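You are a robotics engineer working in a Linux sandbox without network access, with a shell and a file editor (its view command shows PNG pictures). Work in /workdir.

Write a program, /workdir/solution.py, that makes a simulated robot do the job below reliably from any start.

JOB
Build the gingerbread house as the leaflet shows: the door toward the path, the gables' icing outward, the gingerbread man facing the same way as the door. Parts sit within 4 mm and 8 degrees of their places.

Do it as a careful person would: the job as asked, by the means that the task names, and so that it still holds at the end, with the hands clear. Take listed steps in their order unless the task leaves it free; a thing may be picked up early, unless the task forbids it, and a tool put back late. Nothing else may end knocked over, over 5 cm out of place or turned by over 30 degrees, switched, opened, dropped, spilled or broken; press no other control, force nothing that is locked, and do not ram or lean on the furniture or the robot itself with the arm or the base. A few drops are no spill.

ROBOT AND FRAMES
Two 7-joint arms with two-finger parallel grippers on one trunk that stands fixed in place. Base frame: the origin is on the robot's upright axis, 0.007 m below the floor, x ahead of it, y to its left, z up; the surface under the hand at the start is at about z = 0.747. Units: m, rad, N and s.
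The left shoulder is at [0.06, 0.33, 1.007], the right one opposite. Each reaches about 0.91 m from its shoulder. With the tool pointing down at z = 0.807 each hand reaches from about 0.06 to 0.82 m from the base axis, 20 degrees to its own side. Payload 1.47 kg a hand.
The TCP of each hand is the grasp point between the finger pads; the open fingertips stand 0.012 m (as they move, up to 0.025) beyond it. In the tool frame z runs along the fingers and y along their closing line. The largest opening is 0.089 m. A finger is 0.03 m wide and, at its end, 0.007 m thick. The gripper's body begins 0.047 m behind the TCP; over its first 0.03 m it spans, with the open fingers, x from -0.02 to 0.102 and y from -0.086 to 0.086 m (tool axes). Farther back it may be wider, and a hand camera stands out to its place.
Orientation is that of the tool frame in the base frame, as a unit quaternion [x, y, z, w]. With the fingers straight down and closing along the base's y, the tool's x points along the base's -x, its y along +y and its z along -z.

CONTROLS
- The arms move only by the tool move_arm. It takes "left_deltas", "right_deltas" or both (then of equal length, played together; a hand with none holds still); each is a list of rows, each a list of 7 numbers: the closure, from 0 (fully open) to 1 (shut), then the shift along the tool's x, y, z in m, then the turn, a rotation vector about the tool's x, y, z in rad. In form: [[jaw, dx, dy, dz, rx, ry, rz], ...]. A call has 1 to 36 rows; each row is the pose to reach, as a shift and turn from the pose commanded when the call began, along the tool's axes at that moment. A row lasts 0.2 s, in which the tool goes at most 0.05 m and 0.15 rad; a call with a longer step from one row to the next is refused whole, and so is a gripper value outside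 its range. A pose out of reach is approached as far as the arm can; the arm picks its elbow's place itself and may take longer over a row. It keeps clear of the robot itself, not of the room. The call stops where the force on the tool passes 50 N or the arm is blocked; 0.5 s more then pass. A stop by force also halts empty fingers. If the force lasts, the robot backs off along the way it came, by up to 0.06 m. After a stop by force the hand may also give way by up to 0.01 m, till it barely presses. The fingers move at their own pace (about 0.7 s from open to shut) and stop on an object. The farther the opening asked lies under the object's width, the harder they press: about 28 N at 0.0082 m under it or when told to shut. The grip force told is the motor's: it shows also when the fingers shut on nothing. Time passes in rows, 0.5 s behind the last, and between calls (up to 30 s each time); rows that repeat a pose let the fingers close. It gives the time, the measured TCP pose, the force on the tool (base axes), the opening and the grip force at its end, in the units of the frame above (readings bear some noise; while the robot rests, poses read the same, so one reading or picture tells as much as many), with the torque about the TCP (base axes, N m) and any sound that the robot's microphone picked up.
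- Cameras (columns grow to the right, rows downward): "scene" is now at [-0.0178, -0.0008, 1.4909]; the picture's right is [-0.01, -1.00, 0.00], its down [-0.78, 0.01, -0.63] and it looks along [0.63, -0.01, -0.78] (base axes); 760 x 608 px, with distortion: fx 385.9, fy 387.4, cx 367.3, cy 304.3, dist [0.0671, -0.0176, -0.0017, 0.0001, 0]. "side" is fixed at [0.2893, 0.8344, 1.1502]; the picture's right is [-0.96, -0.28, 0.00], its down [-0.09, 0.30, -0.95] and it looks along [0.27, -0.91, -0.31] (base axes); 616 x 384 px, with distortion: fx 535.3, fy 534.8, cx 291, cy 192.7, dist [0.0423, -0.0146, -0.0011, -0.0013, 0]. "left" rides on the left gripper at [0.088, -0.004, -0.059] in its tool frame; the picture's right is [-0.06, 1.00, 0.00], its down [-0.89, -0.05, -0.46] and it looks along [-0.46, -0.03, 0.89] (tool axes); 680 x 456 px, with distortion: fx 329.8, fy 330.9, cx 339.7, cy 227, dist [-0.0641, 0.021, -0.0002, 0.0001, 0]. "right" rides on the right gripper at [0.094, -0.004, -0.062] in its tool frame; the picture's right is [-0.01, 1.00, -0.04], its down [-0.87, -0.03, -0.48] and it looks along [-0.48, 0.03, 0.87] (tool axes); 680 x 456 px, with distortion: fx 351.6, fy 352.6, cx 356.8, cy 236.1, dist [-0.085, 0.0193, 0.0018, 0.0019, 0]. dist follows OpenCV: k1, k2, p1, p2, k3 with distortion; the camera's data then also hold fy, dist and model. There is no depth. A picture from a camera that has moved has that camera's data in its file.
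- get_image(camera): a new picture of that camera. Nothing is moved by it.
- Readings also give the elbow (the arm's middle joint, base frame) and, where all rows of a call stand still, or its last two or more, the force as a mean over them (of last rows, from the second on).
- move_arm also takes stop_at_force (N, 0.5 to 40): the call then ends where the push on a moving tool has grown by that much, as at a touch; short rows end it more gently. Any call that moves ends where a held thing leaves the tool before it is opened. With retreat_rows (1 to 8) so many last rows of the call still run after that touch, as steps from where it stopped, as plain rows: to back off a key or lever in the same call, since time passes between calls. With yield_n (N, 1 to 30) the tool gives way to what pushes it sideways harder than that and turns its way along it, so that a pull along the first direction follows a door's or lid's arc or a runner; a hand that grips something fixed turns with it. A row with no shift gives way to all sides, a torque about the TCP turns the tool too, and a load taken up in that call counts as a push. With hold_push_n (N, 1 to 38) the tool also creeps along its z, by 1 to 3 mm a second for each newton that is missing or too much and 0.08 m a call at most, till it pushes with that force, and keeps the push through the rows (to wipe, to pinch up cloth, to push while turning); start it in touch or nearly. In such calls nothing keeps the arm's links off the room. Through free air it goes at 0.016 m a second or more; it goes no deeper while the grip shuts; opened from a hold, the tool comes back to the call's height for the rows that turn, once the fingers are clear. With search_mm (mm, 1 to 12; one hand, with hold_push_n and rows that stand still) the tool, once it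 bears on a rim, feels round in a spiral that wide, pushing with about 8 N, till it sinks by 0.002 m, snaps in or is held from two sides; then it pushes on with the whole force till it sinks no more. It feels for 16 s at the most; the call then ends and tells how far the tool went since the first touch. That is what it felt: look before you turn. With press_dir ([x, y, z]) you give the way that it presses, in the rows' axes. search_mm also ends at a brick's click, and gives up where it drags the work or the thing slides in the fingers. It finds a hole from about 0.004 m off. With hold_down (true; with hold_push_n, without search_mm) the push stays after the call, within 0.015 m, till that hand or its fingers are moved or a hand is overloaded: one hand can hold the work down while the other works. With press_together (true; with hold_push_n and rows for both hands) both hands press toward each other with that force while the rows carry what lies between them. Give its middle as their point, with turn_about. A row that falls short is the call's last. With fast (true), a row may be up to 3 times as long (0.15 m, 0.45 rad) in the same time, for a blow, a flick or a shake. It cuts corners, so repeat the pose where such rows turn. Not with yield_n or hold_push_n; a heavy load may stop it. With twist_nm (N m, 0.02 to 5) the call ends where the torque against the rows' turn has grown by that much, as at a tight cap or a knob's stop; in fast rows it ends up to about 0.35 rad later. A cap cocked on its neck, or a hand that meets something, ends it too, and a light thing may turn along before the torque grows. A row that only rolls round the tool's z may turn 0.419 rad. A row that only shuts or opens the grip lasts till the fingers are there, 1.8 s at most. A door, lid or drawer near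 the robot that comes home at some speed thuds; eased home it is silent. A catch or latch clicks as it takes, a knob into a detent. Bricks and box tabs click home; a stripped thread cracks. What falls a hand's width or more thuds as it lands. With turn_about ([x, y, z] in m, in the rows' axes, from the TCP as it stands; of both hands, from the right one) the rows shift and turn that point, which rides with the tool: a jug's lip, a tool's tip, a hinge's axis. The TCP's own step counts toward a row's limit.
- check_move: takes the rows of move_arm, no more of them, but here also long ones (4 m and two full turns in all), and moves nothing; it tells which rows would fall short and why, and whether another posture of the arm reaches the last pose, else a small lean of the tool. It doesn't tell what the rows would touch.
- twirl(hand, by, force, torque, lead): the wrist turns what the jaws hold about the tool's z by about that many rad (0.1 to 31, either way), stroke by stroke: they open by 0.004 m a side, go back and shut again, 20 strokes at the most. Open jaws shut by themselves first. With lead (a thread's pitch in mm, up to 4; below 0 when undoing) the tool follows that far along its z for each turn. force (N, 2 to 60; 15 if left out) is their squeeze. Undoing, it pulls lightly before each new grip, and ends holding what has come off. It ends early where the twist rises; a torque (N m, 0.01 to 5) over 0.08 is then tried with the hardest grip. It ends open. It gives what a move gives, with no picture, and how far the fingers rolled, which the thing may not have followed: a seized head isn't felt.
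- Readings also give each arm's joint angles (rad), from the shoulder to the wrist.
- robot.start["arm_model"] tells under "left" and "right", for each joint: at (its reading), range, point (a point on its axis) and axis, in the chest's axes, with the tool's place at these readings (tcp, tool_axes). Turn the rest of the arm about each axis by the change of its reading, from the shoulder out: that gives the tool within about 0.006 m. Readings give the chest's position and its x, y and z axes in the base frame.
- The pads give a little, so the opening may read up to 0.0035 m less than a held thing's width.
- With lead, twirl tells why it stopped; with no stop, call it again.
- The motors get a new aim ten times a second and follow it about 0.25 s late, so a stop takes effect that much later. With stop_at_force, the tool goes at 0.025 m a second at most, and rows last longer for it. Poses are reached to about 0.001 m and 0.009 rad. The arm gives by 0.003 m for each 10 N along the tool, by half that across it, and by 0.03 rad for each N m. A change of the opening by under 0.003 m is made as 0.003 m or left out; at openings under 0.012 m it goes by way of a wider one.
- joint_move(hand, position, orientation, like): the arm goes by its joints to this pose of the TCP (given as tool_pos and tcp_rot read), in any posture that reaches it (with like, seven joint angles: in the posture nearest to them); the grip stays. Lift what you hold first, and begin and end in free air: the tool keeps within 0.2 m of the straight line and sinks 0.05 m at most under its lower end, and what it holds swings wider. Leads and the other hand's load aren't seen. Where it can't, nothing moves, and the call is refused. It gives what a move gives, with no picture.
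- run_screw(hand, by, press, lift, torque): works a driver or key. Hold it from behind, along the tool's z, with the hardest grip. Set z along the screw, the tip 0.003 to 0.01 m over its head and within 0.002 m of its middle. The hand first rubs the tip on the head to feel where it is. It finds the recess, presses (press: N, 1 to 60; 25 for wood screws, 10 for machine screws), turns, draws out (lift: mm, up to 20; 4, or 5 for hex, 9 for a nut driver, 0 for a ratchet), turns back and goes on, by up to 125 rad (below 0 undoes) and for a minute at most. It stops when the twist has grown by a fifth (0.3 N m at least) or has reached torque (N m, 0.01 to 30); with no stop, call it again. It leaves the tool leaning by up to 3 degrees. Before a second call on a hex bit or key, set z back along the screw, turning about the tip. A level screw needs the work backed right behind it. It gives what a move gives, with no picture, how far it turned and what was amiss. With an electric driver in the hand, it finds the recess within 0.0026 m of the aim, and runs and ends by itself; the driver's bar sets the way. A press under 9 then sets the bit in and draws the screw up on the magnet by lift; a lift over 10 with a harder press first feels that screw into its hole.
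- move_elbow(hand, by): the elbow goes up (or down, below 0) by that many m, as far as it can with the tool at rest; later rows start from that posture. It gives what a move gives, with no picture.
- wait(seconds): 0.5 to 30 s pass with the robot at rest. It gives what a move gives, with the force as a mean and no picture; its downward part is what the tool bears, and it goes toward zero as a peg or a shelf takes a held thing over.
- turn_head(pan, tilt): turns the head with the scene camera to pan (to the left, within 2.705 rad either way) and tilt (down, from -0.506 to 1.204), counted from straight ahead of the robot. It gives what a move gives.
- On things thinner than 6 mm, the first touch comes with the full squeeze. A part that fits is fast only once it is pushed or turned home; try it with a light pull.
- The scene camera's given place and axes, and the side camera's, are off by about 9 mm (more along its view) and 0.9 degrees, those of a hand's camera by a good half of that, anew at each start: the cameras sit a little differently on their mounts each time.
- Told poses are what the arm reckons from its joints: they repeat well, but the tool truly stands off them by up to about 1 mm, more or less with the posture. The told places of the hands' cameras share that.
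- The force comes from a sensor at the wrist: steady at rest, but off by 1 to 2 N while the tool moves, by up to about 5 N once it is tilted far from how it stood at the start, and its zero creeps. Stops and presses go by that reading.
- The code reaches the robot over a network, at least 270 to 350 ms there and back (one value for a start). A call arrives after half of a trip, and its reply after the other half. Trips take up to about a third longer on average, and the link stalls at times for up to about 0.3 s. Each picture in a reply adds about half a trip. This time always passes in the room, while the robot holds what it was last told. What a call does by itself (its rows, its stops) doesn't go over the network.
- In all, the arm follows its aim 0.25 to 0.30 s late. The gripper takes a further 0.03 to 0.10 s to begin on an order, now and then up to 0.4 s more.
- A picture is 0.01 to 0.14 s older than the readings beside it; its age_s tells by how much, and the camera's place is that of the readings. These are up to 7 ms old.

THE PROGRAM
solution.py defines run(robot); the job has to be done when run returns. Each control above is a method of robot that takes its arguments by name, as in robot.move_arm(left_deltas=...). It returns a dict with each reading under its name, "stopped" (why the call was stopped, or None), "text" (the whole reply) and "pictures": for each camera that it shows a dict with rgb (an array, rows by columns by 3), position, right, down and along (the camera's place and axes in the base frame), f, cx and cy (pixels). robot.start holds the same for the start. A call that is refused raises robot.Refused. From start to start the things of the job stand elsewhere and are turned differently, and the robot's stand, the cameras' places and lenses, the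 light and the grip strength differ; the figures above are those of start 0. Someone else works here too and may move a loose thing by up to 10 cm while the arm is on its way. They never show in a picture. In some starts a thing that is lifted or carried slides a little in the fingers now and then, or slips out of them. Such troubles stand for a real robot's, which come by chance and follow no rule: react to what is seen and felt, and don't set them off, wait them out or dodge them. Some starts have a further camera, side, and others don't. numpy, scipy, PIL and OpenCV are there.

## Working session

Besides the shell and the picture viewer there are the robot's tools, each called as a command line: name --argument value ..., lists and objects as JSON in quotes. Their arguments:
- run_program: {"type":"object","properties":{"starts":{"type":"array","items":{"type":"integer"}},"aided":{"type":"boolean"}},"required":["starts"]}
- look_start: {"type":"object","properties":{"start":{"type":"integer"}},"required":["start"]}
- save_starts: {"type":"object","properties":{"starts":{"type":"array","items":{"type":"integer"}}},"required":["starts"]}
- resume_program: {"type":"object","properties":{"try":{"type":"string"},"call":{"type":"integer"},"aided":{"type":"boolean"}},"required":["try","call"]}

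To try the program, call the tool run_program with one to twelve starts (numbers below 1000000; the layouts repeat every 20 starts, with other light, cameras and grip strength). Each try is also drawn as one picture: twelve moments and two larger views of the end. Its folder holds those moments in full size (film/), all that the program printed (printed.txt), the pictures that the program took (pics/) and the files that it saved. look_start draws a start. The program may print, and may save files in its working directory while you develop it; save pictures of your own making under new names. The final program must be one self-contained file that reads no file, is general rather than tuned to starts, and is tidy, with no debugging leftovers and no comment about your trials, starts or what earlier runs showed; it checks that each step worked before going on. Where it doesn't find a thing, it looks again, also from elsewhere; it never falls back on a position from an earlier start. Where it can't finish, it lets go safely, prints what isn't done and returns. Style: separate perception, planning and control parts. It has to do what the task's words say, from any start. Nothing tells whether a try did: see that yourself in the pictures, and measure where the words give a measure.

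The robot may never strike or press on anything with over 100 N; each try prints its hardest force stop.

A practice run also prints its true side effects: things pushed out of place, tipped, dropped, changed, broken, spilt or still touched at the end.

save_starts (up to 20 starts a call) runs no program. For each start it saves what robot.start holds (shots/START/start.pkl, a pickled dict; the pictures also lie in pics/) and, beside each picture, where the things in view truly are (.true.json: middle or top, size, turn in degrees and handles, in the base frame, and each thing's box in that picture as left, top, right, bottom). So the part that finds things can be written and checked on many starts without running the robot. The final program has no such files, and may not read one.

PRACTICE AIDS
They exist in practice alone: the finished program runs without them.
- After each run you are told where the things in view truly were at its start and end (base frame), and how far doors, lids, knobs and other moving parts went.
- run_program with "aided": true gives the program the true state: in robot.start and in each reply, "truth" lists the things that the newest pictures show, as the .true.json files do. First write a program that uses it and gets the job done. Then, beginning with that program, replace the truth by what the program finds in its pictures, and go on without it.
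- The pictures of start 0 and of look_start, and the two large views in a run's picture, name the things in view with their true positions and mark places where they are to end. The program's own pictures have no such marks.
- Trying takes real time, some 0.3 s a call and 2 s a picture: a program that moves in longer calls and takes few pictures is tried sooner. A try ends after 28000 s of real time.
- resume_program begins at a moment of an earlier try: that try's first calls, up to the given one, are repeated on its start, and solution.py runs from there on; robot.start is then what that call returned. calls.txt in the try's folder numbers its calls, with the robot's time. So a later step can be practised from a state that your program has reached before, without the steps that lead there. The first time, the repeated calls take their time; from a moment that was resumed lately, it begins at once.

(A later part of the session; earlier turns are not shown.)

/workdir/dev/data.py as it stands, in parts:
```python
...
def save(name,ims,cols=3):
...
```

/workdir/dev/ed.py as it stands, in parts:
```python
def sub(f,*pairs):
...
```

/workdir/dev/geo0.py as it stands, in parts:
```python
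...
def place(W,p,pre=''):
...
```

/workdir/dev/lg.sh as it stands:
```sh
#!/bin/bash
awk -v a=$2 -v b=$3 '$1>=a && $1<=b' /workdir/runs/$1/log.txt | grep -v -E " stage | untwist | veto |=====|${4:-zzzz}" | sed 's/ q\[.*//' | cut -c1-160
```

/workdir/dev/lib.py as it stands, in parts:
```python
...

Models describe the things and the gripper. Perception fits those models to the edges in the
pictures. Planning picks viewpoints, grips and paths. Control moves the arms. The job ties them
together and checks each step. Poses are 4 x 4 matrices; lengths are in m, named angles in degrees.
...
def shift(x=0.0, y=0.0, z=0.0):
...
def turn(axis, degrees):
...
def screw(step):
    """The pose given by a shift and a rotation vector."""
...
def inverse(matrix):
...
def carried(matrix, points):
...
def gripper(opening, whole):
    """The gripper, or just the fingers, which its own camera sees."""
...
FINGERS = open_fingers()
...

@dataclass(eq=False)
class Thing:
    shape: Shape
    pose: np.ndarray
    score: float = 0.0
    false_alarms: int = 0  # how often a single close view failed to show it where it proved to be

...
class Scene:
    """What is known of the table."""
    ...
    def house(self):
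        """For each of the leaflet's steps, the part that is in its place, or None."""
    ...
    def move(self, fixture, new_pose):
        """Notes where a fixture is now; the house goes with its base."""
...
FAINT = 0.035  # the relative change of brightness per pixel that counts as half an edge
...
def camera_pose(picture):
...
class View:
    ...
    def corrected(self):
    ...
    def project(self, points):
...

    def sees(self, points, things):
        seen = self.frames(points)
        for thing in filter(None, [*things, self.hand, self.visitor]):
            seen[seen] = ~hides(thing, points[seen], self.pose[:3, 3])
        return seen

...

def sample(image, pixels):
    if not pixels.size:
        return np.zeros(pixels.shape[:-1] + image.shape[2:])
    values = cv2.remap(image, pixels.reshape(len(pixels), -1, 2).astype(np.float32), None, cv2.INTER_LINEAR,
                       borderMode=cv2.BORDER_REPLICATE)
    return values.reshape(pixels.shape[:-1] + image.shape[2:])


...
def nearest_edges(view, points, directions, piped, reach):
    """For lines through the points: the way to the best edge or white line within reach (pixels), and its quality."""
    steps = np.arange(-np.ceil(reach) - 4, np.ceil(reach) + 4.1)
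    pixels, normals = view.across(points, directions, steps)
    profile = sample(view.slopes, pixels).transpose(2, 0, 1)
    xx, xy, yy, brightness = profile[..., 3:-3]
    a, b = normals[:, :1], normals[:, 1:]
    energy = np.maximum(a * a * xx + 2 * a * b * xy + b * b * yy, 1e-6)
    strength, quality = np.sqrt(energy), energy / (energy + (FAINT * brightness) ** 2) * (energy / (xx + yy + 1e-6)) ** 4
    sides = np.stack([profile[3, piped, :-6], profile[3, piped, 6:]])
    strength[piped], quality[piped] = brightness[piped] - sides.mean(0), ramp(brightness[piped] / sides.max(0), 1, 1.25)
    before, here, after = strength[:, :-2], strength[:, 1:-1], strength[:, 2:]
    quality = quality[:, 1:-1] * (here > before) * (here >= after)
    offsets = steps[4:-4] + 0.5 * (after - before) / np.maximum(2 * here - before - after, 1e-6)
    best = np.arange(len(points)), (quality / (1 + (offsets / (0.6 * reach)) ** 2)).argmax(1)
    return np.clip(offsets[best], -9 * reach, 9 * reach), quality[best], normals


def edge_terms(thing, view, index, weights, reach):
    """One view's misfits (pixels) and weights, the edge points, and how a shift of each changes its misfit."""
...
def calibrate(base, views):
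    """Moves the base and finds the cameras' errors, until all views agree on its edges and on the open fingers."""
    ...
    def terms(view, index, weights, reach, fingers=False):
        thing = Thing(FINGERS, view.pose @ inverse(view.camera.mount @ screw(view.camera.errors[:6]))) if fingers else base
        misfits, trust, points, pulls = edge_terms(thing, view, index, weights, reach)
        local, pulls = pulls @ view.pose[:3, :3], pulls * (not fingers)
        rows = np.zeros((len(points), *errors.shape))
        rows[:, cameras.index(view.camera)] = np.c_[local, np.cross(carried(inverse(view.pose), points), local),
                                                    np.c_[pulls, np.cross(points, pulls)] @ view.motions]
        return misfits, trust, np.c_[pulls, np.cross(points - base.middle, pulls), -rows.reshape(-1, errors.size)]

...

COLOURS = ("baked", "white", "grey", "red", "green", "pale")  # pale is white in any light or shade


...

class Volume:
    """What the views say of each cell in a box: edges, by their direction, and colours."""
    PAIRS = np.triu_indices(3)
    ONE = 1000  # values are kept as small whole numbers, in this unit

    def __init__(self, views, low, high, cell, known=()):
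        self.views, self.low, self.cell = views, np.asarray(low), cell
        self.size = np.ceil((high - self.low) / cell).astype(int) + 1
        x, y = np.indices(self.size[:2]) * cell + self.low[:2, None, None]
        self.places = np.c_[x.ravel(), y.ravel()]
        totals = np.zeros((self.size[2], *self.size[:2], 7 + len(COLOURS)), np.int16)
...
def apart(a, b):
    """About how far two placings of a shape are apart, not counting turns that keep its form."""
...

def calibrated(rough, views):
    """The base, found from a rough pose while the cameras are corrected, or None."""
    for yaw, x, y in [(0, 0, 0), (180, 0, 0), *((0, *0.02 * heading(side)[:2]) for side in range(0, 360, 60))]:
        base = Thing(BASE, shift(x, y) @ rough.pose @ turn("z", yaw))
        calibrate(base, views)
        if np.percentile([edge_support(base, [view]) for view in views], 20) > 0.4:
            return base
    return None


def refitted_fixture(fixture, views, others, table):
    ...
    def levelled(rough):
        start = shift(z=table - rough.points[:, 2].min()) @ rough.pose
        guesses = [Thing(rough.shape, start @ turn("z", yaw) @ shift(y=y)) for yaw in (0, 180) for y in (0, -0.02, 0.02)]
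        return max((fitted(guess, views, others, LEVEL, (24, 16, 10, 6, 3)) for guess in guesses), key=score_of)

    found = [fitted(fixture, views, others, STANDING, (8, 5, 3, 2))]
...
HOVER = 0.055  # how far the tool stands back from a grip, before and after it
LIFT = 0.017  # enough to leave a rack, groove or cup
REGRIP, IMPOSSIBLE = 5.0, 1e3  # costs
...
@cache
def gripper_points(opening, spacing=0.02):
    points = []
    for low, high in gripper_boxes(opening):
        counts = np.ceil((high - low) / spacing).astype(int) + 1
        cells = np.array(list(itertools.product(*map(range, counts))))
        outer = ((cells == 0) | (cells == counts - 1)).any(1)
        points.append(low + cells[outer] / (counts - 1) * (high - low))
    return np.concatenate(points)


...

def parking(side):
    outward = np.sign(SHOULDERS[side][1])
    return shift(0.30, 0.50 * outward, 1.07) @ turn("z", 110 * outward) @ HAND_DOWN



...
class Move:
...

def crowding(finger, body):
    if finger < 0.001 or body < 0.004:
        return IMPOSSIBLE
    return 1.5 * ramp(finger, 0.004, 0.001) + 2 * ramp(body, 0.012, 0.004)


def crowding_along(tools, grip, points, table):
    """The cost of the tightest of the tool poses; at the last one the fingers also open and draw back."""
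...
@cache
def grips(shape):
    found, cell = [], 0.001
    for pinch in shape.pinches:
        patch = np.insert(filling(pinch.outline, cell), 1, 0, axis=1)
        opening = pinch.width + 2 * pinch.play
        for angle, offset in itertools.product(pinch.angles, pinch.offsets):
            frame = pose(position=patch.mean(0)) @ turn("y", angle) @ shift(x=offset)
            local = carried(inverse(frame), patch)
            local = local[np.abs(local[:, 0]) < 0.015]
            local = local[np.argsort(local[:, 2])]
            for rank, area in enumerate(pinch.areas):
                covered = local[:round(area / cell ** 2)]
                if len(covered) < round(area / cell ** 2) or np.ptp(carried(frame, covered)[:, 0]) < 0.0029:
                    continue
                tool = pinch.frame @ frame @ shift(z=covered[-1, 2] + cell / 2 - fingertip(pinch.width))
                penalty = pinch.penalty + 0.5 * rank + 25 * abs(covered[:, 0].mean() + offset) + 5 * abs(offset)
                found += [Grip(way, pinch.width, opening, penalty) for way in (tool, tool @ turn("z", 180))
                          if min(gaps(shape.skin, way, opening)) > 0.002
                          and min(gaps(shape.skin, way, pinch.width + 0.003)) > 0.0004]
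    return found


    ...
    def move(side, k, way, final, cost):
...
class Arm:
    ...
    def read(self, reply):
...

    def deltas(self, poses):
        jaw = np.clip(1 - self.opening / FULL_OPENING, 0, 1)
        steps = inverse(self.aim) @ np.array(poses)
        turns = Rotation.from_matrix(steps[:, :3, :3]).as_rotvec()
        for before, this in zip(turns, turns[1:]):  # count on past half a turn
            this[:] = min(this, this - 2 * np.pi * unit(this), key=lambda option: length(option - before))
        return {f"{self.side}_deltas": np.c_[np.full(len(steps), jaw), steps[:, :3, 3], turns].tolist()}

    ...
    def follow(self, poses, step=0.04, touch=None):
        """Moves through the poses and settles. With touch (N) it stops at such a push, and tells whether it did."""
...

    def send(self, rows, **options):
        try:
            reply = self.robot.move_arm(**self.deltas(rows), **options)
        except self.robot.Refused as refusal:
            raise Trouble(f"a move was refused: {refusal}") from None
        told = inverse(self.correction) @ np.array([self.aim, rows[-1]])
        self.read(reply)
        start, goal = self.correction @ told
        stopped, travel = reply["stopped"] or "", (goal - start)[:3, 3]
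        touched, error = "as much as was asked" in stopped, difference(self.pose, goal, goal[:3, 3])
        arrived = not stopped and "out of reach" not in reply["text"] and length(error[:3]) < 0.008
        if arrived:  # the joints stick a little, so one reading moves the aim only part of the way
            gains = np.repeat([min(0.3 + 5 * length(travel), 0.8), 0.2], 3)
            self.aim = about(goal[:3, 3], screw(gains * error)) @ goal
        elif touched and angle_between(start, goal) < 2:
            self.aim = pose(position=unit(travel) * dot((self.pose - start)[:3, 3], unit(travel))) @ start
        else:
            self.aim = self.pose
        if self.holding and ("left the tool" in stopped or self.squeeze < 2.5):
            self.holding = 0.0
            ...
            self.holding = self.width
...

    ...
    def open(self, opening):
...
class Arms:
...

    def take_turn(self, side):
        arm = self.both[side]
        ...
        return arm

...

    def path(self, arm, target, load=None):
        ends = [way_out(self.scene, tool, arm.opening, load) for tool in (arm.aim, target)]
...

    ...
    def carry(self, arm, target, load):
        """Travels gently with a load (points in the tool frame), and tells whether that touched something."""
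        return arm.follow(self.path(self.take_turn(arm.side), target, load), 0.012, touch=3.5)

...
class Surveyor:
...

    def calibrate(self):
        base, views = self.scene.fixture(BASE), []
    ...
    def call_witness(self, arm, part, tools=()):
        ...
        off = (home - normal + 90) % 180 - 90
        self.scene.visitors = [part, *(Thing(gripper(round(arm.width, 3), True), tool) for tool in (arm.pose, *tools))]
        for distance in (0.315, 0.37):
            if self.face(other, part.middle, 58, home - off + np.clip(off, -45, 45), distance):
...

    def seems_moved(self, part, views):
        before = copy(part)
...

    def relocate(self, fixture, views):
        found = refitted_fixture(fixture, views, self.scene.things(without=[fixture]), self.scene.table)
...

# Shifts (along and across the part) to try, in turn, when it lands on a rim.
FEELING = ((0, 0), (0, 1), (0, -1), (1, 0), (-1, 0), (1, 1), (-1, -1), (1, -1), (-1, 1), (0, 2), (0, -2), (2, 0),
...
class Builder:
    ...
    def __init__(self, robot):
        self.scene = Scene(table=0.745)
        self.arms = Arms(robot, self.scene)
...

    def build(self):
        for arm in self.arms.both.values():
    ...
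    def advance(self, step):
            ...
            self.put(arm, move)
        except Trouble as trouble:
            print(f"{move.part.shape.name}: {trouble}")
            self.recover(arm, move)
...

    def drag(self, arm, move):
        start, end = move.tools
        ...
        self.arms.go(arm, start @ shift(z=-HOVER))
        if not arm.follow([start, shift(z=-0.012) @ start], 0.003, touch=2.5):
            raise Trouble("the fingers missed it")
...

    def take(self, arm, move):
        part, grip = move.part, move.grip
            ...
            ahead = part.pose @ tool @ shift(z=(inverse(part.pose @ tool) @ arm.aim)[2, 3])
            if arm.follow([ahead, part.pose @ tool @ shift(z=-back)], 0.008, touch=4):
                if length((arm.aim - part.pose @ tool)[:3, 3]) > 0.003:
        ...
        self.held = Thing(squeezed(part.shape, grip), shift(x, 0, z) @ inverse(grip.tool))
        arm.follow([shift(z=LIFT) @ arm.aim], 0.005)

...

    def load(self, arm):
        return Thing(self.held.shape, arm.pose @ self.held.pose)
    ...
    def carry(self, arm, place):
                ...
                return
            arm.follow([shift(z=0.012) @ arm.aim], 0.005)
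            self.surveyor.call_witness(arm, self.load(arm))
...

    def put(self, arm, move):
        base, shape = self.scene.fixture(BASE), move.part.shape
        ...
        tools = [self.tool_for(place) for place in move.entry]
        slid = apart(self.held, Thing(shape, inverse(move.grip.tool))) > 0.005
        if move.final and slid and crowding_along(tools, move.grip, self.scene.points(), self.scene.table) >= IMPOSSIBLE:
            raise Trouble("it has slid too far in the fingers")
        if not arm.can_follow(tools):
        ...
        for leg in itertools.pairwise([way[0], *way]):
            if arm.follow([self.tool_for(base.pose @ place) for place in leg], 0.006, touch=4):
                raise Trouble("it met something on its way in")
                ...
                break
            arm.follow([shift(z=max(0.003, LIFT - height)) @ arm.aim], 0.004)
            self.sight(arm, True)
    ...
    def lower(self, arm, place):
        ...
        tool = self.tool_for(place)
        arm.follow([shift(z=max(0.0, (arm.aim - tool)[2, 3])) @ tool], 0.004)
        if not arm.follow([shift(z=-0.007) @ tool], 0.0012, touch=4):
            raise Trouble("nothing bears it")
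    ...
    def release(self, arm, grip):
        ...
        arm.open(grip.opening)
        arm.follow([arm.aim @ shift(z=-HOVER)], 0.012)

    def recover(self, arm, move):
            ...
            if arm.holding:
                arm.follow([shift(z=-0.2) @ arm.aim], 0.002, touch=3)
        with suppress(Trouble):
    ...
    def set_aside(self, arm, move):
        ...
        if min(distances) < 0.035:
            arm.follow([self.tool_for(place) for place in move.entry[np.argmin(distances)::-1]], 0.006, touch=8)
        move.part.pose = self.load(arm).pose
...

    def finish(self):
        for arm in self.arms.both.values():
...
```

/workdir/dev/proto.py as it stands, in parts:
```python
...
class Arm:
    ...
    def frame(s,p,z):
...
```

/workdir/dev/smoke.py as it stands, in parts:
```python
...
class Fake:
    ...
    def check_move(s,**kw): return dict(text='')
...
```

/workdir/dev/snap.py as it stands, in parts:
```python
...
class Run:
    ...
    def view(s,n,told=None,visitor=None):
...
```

```bash
cd /workdir; python3 dev/calls.py 039_start91 294 297 | cut -c1-330; python3 dev/calls.py 039_start91 334 337| cut -c1-330; python3 dev/calls.py 039_start92 383 386| cut -c1-330;  dev/lg.sh 039_start92 374 400 "anchor|base True"; python3 - <<'EOF'
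import pickle
r=pickle.load(open('/workdir/runs/039_start91/rec.pkl','rb'))['rec']
for n,name,kw,rep in r:
    if n in(296,336): print(rep['text'][:1500]);print()
EOF
```

```text
294 move_arm right {'right_deltas': 6} [0.5207, -0.2522, 0.8097] [0.6, -0.3, 0.1] 0.0185 [-0.077, 0.244, 0.246, 2.243, -0.105, 0.665, 0.576] [0.1809, -0.326, 1.2789]  
296 move_arm right {'right_deltas': 32, 'stop_at_force': 3.5} [0.5271, -0.1642, 0.8494] [0.4, -3.1, -1.8] 0.0185 [-0.375, 0.211, 0.593, 2.276, 0.663, 0.599, -1.281] [0.1681, -0.3411, 1.2839] stopped in row 15 (right hand): the force on the tool changed by as much as was asked; the 
297 move_arm right {'right_deltas': 5} [0.5268, -0.1651, 0.8616] [0.2, -2.9, -1.7] 0.0185 [-0.382, 0.176, 0.595, 2.274, 0.668, 0.63, -1.283] [0.158, -0.3379, 1.2881]  
334 move_arm right {'right_deltas': 6} [0.3255, -0.2858, 0.8235] [0.8, 0.0, 1.3] 0.0259 [-0.339, -0.302, 0.627, 2.735, 0.038, 0.88, -0.618] [0.0262, -0.285, 1.2991]  
336 move_arm right {'right_deltas': 36, 'stop_at_force': 3.5} [0.4997, -0.0731, 0.9394] [-0.1, -1.8, -1.0] 0.0259 [-0.553, 0.105, 1.033, 2.114, 0.157, 0.82, 2.183] [0.132, -0.3221, 1.296] stopped in row 36 (right hand): the force on the tool changed by as much as was asked; the 
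337 move_arm right {'right_deltas': 5} [0.4995, -0.0725, 0.9512] [0.3, -2.1, -0.4] 0.0259 [-0.56, 0.077, 1.035, 2.094, 0.185, 0.857, 2.169] [0.1258, -0.3179, 1.2969]  
383 move_arm left {'left_deltas': 6} [0.3119, 0.2478, 0.8064] [1.1, -1.1, -1.2] 0.0082 [-0.066, -0.138, 0.675, 2.702, -0.393, 0.929, -0.576] [0.063, 0.297, 1.303]  
385 move_arm left {'left_deltas': 36, 'stop_at_force': 3.5} [0.3754, 0.2106, 0.8172] [-1.5, 0.3, 1.0] 0.0082 [-0.211, -0.087, 0.41, 2.615, 0.536, 0.787, 0.52] [0.0861, 0.3139, 1.3031] stopped in row 29 (left hand): the force on the tool changed by as much as was asked; the  
386 move_arm left {'left_deltas': 5} [0.3754, 0.2103, 0.8301] [-1.4, 0.4, 0.8] 0.0082 [-0.211, -0.124, 0.405, 2.604, 0.529, 0.833, 0.531] [0.0759, 0.312, 1.3038]  
374 856 plan left tree w8 pen0.1 cost 0.6 tilt 30>30 from [310.9 258.7 777.5] 16s
378 862 refit tree 1 1.37 [-0.3 0.1 -0. ][ 0.1 -0.1 -0.4] tilt 0.4
380 865 refit tree 1 1.22 [ 0. 0.2 -0. ][ 0. -0. -0.2] tilt 0.4
382 870 close True 0.0082 15.6
385 881 carry TOUCHED [375.7 210.8 817.3]
390 890 hand 2 1.24 [ 0.1 -0. 0.2][ 0.1 0. -0.1] tilt 12.9
394 906 carry ok [487.9 183.3 828.6]
398 912 hand 2 1.21 [-0. -0.1 -0.1][ 0. 0. -0.1] tilt 0.2
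time: 644.1
left_tool_pos: [0.3, 0.5, 1.0698]
left_tcp_rot: [0.819, -0.574, 0.0, 0.001]
left_wrist_force: [-0.8, 0.0, 0.8]
left_ft_torque: [0.0, -0.12, -0.01]
left_width: 0.0307
left_gripper_force: 0.1
left_joint angles: [-0.333, -0.646, -0.199, 2.3, -0.119, 1.48, -1.705]
left_elbow: [-0.0711, 0.296, 1.2721]
right_tool_pos: [0.5271, -0.1642, 0.8494]
right_tcp_rot: [0.863, 0.438, 0.152, -0.201]
right_wrist_force: [0.4, -3.1, -1.8]
right_ft_torque: [0.49, -0.02, 0.08]
right_width: 0.0185
right_gripper_force: 15.7
right_joint angles: [-0.375, 0.211, 0.593, 2.276, 0.663, 0.599, -1.281]
right_elbow: [0.1681, -0.3411, 1.2839]
right joints allow a turn about the tool's z of: [4.363, -2.967]
chest position: [0.0002, 0.0, 1.0073]
chest axes: [[1.0, 0.0, 0.0], [0.0, 1.0, 0.0], [0.0, 0.0, 1.0]]
head pan, tilt: [-0.002, 0.899]
stopped in row 15 (right hand): the force on the tool changed by as much as was asked; the commanded pose now lies on the row's line, as far along as the tool got

time: 740.3
left_tool_pos: [0.2982, 0.4992, 1.0709]
left_tcp_rot: [0.819, -0.574, -0.002, 0.0]
left_wrist_force: [-0.9, 0.2, 0.5]
left_ft_torque: [-0.02, -0.13, -0.01]
left_width: 0.0307
left_gripper_force: 0.0
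left_joint angles: [-0.384, -0.648, -0.162, 2.304, -0.101, 1.482, -1.726]
left_elbow: [-0.0689, 0.2869, 1.2721]
right_tool_pos: [0.4997, -0.0731, 0.9394]
right_tcp_rot: [-0.612, 0.78, 0.085, 0.097]
right_wrist_force: [-0.1, -1.8, -1.0]
right_ft_torque: [0.3, -0.07, 0.02]
right_width: 0.0259
right_gripper_force: 16.0
right_joint angles: [-0.553, 0.105, 1.033, 2.114, 0.157, 0.82, 2.183]
right_elbow: [0.132, -0.3221, 1.296]
right joints allow a turn about the tool's z of: [0.873, -6.109]
chest position: [0.0003, 0.0, 1.0073]
chest axes: [[1.0, 0.0, -0.0001], [0.0, 1.0, 0.0], [0.0001, 0.0, 1.0]]
head pan, tilt: [-0.002, 0.899]
stopped in row 36 (right hand): the force on the tool changed by as much as was asked; the commanded pose now lies on the row's line, as far along as the tool got
```

```bash
cd /workdir; cat > /tmp/t12.py <<'EOF'
import sys;sys.path.insert(0,'/workdir/dev')
from snap import *
ims=[]
for d in sorted(glob.glob('/workdir/runs/039*'))[:9]:
    R=Run(d.split('/')[-1]);x=[x for x in R.snaps if x['kind']=='plan'][0];L=dict(x['fixtures'])['leaflet']
    F=L@shift(0,-.097,.005)@turn('x',60);C=carried(F,[(-.21,.297,0),(.21,.297,0),(.21,0,0),(-.21,0,0)])
    best=None
    for n in R.pics:
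        p=R.pics[n];c=camera_pose(p);loc=carried(inverse(c),C)
        if (loc[:,2]<.05).any(): continue
        u=loc[:,:2]/loc[:,2:]*p['f']+(p['cx'],p['cy'])
        if (u>-30).all() and (u<(2*p['cx']+30,2*p['cy']+30)).all():
            a=cv2.contourArea(u.astype(np.float32))
            if best is None or a>best[0]: best=(a,n)
    v=R.view(best[1]);H=cv2.getPerspectiveTransform(v.project(C).astype(np.float32),np.float32([(0,0),(420,0),(420,297),(0,297)]))
    ims.append(cv2.warpPerspective(v.rgb,H,(420,297),flags=cv2.INTER_CUBIC))
save('/tmp/a.png',ims,3)
EOF
python3 /tmp/t12.py
```

```text
(no output)
```

View /tmp/a.png

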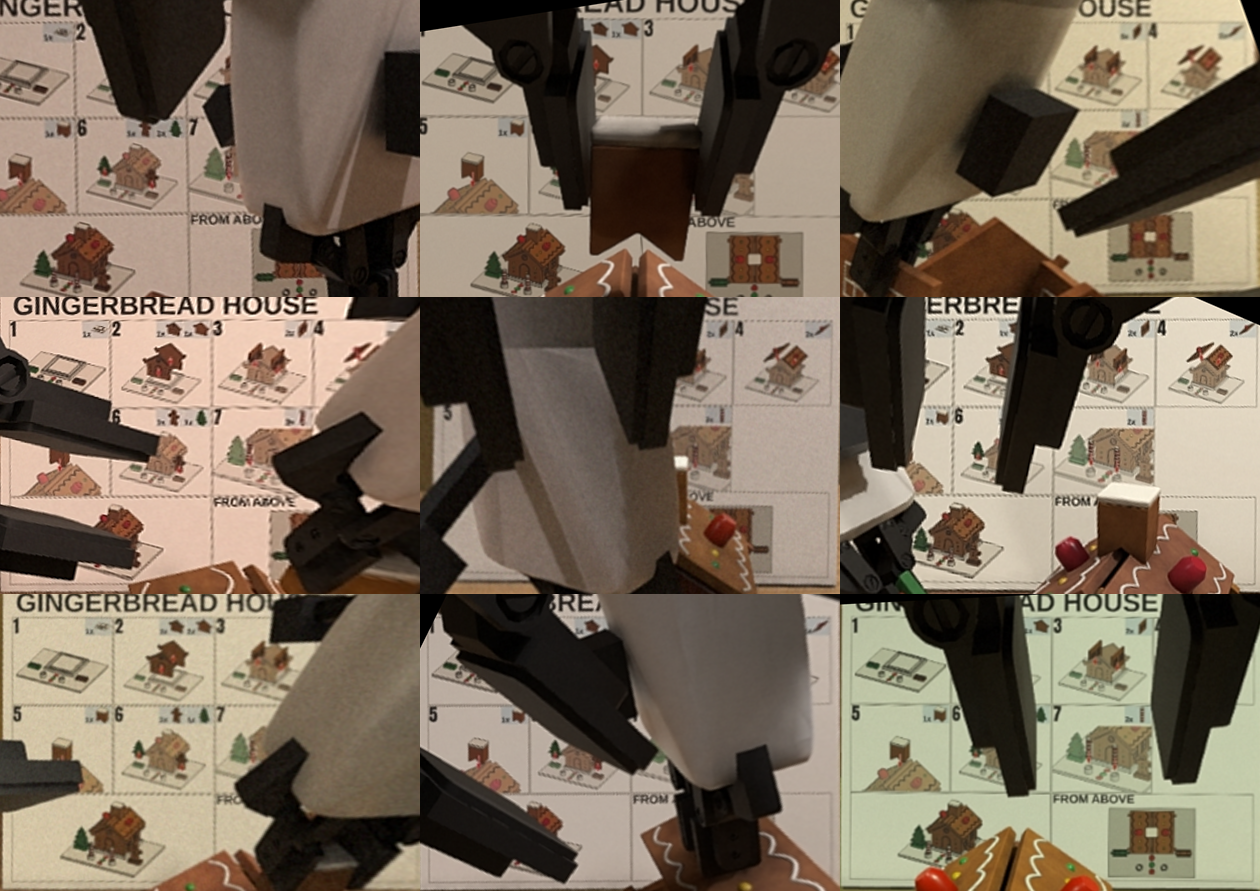

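```bash
cd /workdir; mkdir -p dev/old/src_039; cp src/*.py dev/old/src_039/; cat > /tmp/e2.py <<'EOF'
import sys;sys.path.insert(0,'/workdir/dev')
from ed import *
BAR='# '+'='*86+'\n'
def head(t): return BAR+'# '+t+'\n'+BAR
def doc(f,sig,text):
    ind=' '*(len(sig)-len(sig.lstrip())+4)
    sub(f,sig+'\n',sig+'\n'+ind+'"""'+text+'"""\n')
sub('src/10_models.py',head('Models'),head('Models of the things and the gripper'))
sub('src/15_scene.py','@dataclass(eq=False)\nclass Thing:\n',head('The scene')+'\n\n@dataclass(eq=False)\nclass Thing:\n    """A shape at a pose, with the score of the fit that put it there."""\n')
f='src/20_perception.py'
sub(f,head('Perception'),head('Perception: fitting models to the edges in pictures'),
'COLOURS = ("baked"',head('Perception: colours and icing')+'\nCOLOURS = ("baked"',
'class Volume:',head('Perception: searching for things')+'\n\nclass Volume:',
'def calibrated(rough, views):',head('Perception: measuring things that are roughly known')+'\n\ndef calibrated(rough, views):',
'''    strength, quality = np.sqrt(energy), energy / (energy + (FAINT * brightness) ** 2) * (energy / (xx + yy + 1e-6)) ** 4
''','''    strength = np.sqrt(energy)
    quality = energy / (energy + (FAINT * brightness) ** 2) * (energy / (xx + yy + 1e-6)) ** 4
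''',
'''        thing = Thing(FINGERS, view.pose @ inverse(view.camera.mount @ screw(view.camera.errors[:6]))) if fingers else base
        misfits, trust, points, pulls = edge_terms(thing, view, index, weights, reach)
''','''        hand = Thing(FINGERS, view.pose @ inverse(view.camera.mount @ screw(view.camera.errors[:6])))
        misfits, trust, points, pulls = edge_terms(hand if fingers else base, view, index, weights, reach)
''',
'''        guesses = [Thing(rough.shape, start @ turn("z", yaw) @ shift(y=y)) for yaw in (0, 180) for y in (0, -0.02, 0.02)]
''','''        guesses = [Thing(rough.shape, start @ turn("z", yaw) @ shift(y=y))
                   for yaw in (0, 180) for y in (0, -0.02, 0.02)]
''')
doc(f,'    def sees(self, points, things):','Which of the points are in the picture and hidden by nothing.')
doc(f,'def sample(image, pixels):',"The image's values at fractional pixels.")
f='src/30_paths.py'
sub(f,head('Planning'),head('Planning: paths and viewpoints'))
doc(f,'def parking(side):','Where an idle hand waits, clear of the work and of the other arm.')
doc(f,'def gripper_points(opening, spacing=0.02):',"Points on the gripper's outside, in the tool frame.")
f='src/35_grips.py'
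sub(f,'@dataclass(eq=False)\nclass Grip:',head('Planning: grips and moves')+'\n\n@dataclass(eq=False)\nclass Grip:')
doc(f,'def crowding(finger, body):',"The cost of such gaps round the fingers and round the gripper's body.")
doc(f,'def grips(shape):','All ways to hold a shape. Those with less of it between the pads, or off their middle, cost more.')
f='src/40_control.py'
doc(f,'    def deltas(self, poses):','The poses as rows for move_arm or check_move.')
doc(f,'    def send(self, rows, **options):','Makes one call, checks the grip and the arrival, and tells whether a touch ended it.')
doc(f,'    def take_turn(self, side):','The arm of that side, ready to work, with the other one out of its way.')
doc(f,'    def path(self, arm, target, load=None):','The best route to the target that the arm can follow.')
sub(f,'load), 0.012, touch=3.5)','load), step=0.012, touch=3.5)')
f='src/50_survey.py'
sub(f,head('The job'),head('The job: looking'),
'''        self.scene.visitors = [part, *(Thing(gripper(round(arm.width, 3), True), tool) for tool in (arm.pose, *tools))]
''','''        self.scene.visitors = [part] + [Thing(gripper(round(arm.width, 3), True), tool @ shift(z=-back))
                                        for tool in (arm.pose, *tools) for back in (0, HOVER)]
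''')
doc(f,'    def calibrate(self):',"Looks at the base with both hands, and tells whether that fixed it, the table and the cameras.")
doc(f,'    def seems_moved(self, part, views):','Whether the views speak against the place noted for a part; nothing is corrected.')
doc(f,'    def relocate(self, fixture, views):','Notes where the views show the base or a board.')
f='src/60_job.py'
sub(f,'# Shifts (along',head('The job: building')+'\nROUGH_TABLE_HEIGHT = 0.745  # for the first look; the cameras then measure it\nMOST_ATTEMPTS = 16  # moves for one step\n# Shifts (along',
'Scene(table=0.745)','Scene(ROUGH_TABLE_HEIGHT)','>= 16:','>= MOST_ATTEMPTS:',
'@ start], 0.003, touch','@ start], step=0.003, touch','shift(z=-back)], 0.008,','shift(z=-back)], step=0.008,',
'[shift(z=LIFT) @ arm.aim], 0.005','[shift(z=LIFT) @ arm.aim], step=0.005','[shift(z=0.012) @ arm.aim], 0.005','[shift(z=0.012) @ arm.aim], step=0.005',
'in leg], 0.006,','in leg], step=0.006,','height)) @ arm.aim], 0.004','height)) @ arm.aim], step=0.004','@ tool], 0.004)','@ tool], step=0.004)',
'@ tool], 0.0012,','@ tool], step=0.0012,','shift(z=-HOVER)], 0.012)','shift(z=-HOVER)], step=0.012)','@ arm.aim], 0.002,','@ arm.aim], step=0.002,','::-1]], 0.006,','::-1]], step=0.006,',
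'''        if move.final and slid and crowding_along(tools, move.grip, self.scene.points(), self.scene.table) >= IMPOSSIBLE:
''','''        if slid and crowding_along(tools, move.grip, self.scene.points(), self.scene.table) >= IMPOSSIBLE:
''','slid = apart(','slid = move.final and apart(',
'''    except Trouble as trouble:
        print(f"Stopped''','''    except (Trouble, robot.Refused) as trouble:
        print(f"Stopped''')
doc(f,'    def build(self):','Works on the first empty place until a look from all sides shows the whole house.')
doc(f,'    def drag(self, arm, move):','Slides a part that cannot be gripped with the fingertips, and finds it again.')
doc(f,'    def take(self, arm, move):','Grips and lifts a part, looking twice on the way to see that it is still there.')
doc(f,'    def put(self, arm, move):','Brings the held part in along the entry, and lets go once it is felt to rest in its place.')
doc(f,'    def load(self, arm):','The held part, in the base frame.')
doc(f,'    def finish(self):','Takes the hands clear and says how the house stands.')
EOF
python3 /tmp/e2.py; cat > build.py <<'EOF'
import glob,sys
def text(extra=()):
    return '\n\n\n'.join(open(f).read().strip('\n') for f in sorted(glob.glob('/workdir/src/*.py')))+'\n'+''.join('\n\n'+open(f).read() for f in extra)
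if __name__=='__main__':
    open('/workdir/solution.py','w').write(text(sys.argv[1:]))
open('/workdir/dev/lib.py','w').write(text())
EOF
python3 build.py; python3 dev/lint.py; grep -n -B3 -A4 "^# [A-Z][a-z]*.*$" solution.py | grep -A4 -B3 -E "^[0-9]+:# (The scene|The job|Control|Perception: s)" | cut -c1-70; python3 -c "import solution"; cat dev/fault.py
```

```text
unknown attrs {'turn_head', 'move_arm', 'check_move', 'get_image', 'joint_move', 'Refused'}
unknown names set()
unused {'run', '_'}
long []
499-
500-
501-# ================================================================
502:# The scene
503-# ================================================================
504-
505-
506-@dataclass(eq=False)
--
912-
913-
914-# ================================================================
915:# Perception: searching for things
916-# ================================================================
917-
918-
919-class Volume:
--
1793-
1794-
1795-# ===============================================================
1796:# Control
1797-# ===============================================================
1798-
1799-SQUEEZE = 0.0055  # an opening so far under a part's width holds 
1800-MOST_ROWS = 36
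--
1989-
1990-
1991-# ===============================================================
1992:# The job: looking
1993-# ===============================================================
1994-
1995-WORK_AREA = rectangle(0.5, 0.7, 0.65)
1996:# Viewpoints round the base, as the wrist's roll, the slant, the 
--
2157-
2158-
2159-# ===============================================================
2160:# The job: building
2161-# ===============================================================
2162-
2163-ROUGH_TABLE_HEIGHT = 0.745  # for the first look; the cameras the
2164-MOST_ATTEMPTS = 16  # moves for one step
_F=dict(rng=None,armed=False,done=set())
@_wrap(Builder,'advance')
def _(f,s,step):
    if _F['rng'] is None: _F['rng']=np.random.default_rng(int(s.scene.table*1e7))
    _F['armed']=step not in _F['done'] and _F['rng'].random()<0.55;_F['done'].add(step);return f(s,step)
@_wrap(Arms,'carry')
def _(f,s,arm,target,load=None):
    if load is None or not _F['armed']: return f(s,arm,target,load)
    _F['armed']=False;path=next(routes(arm.side,s.scene,arm.aim,target,arm.opening,load));rows=in_steps(path,.012)
    k=_F['rng'].integers(1,len(rows)+1);log('!! INJECT %d/%d'%(k,len(rows)));arm.follow(rows[:k],.012,touch=3.5)
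    o=arm.opening;arm.open(min(o+.012,.089));raise Trouble('injected drop')
```

```bash
cd /workdir; python3 build.py dev/trace.py dev/fault.py; python3 dev/lint.py; python3 -c "import solution"; du -sh runs; df -h /workdir | tail -1
```

```text
unknown attrs {'get_image', 'Refused', 'check_move', 'joint_move', 'move_arm', 'turn_head'}
unknown names set()
unused {'_', 'run'}
long []
15G	runs
/dev/vda        252G   20G   62G  25% /
```

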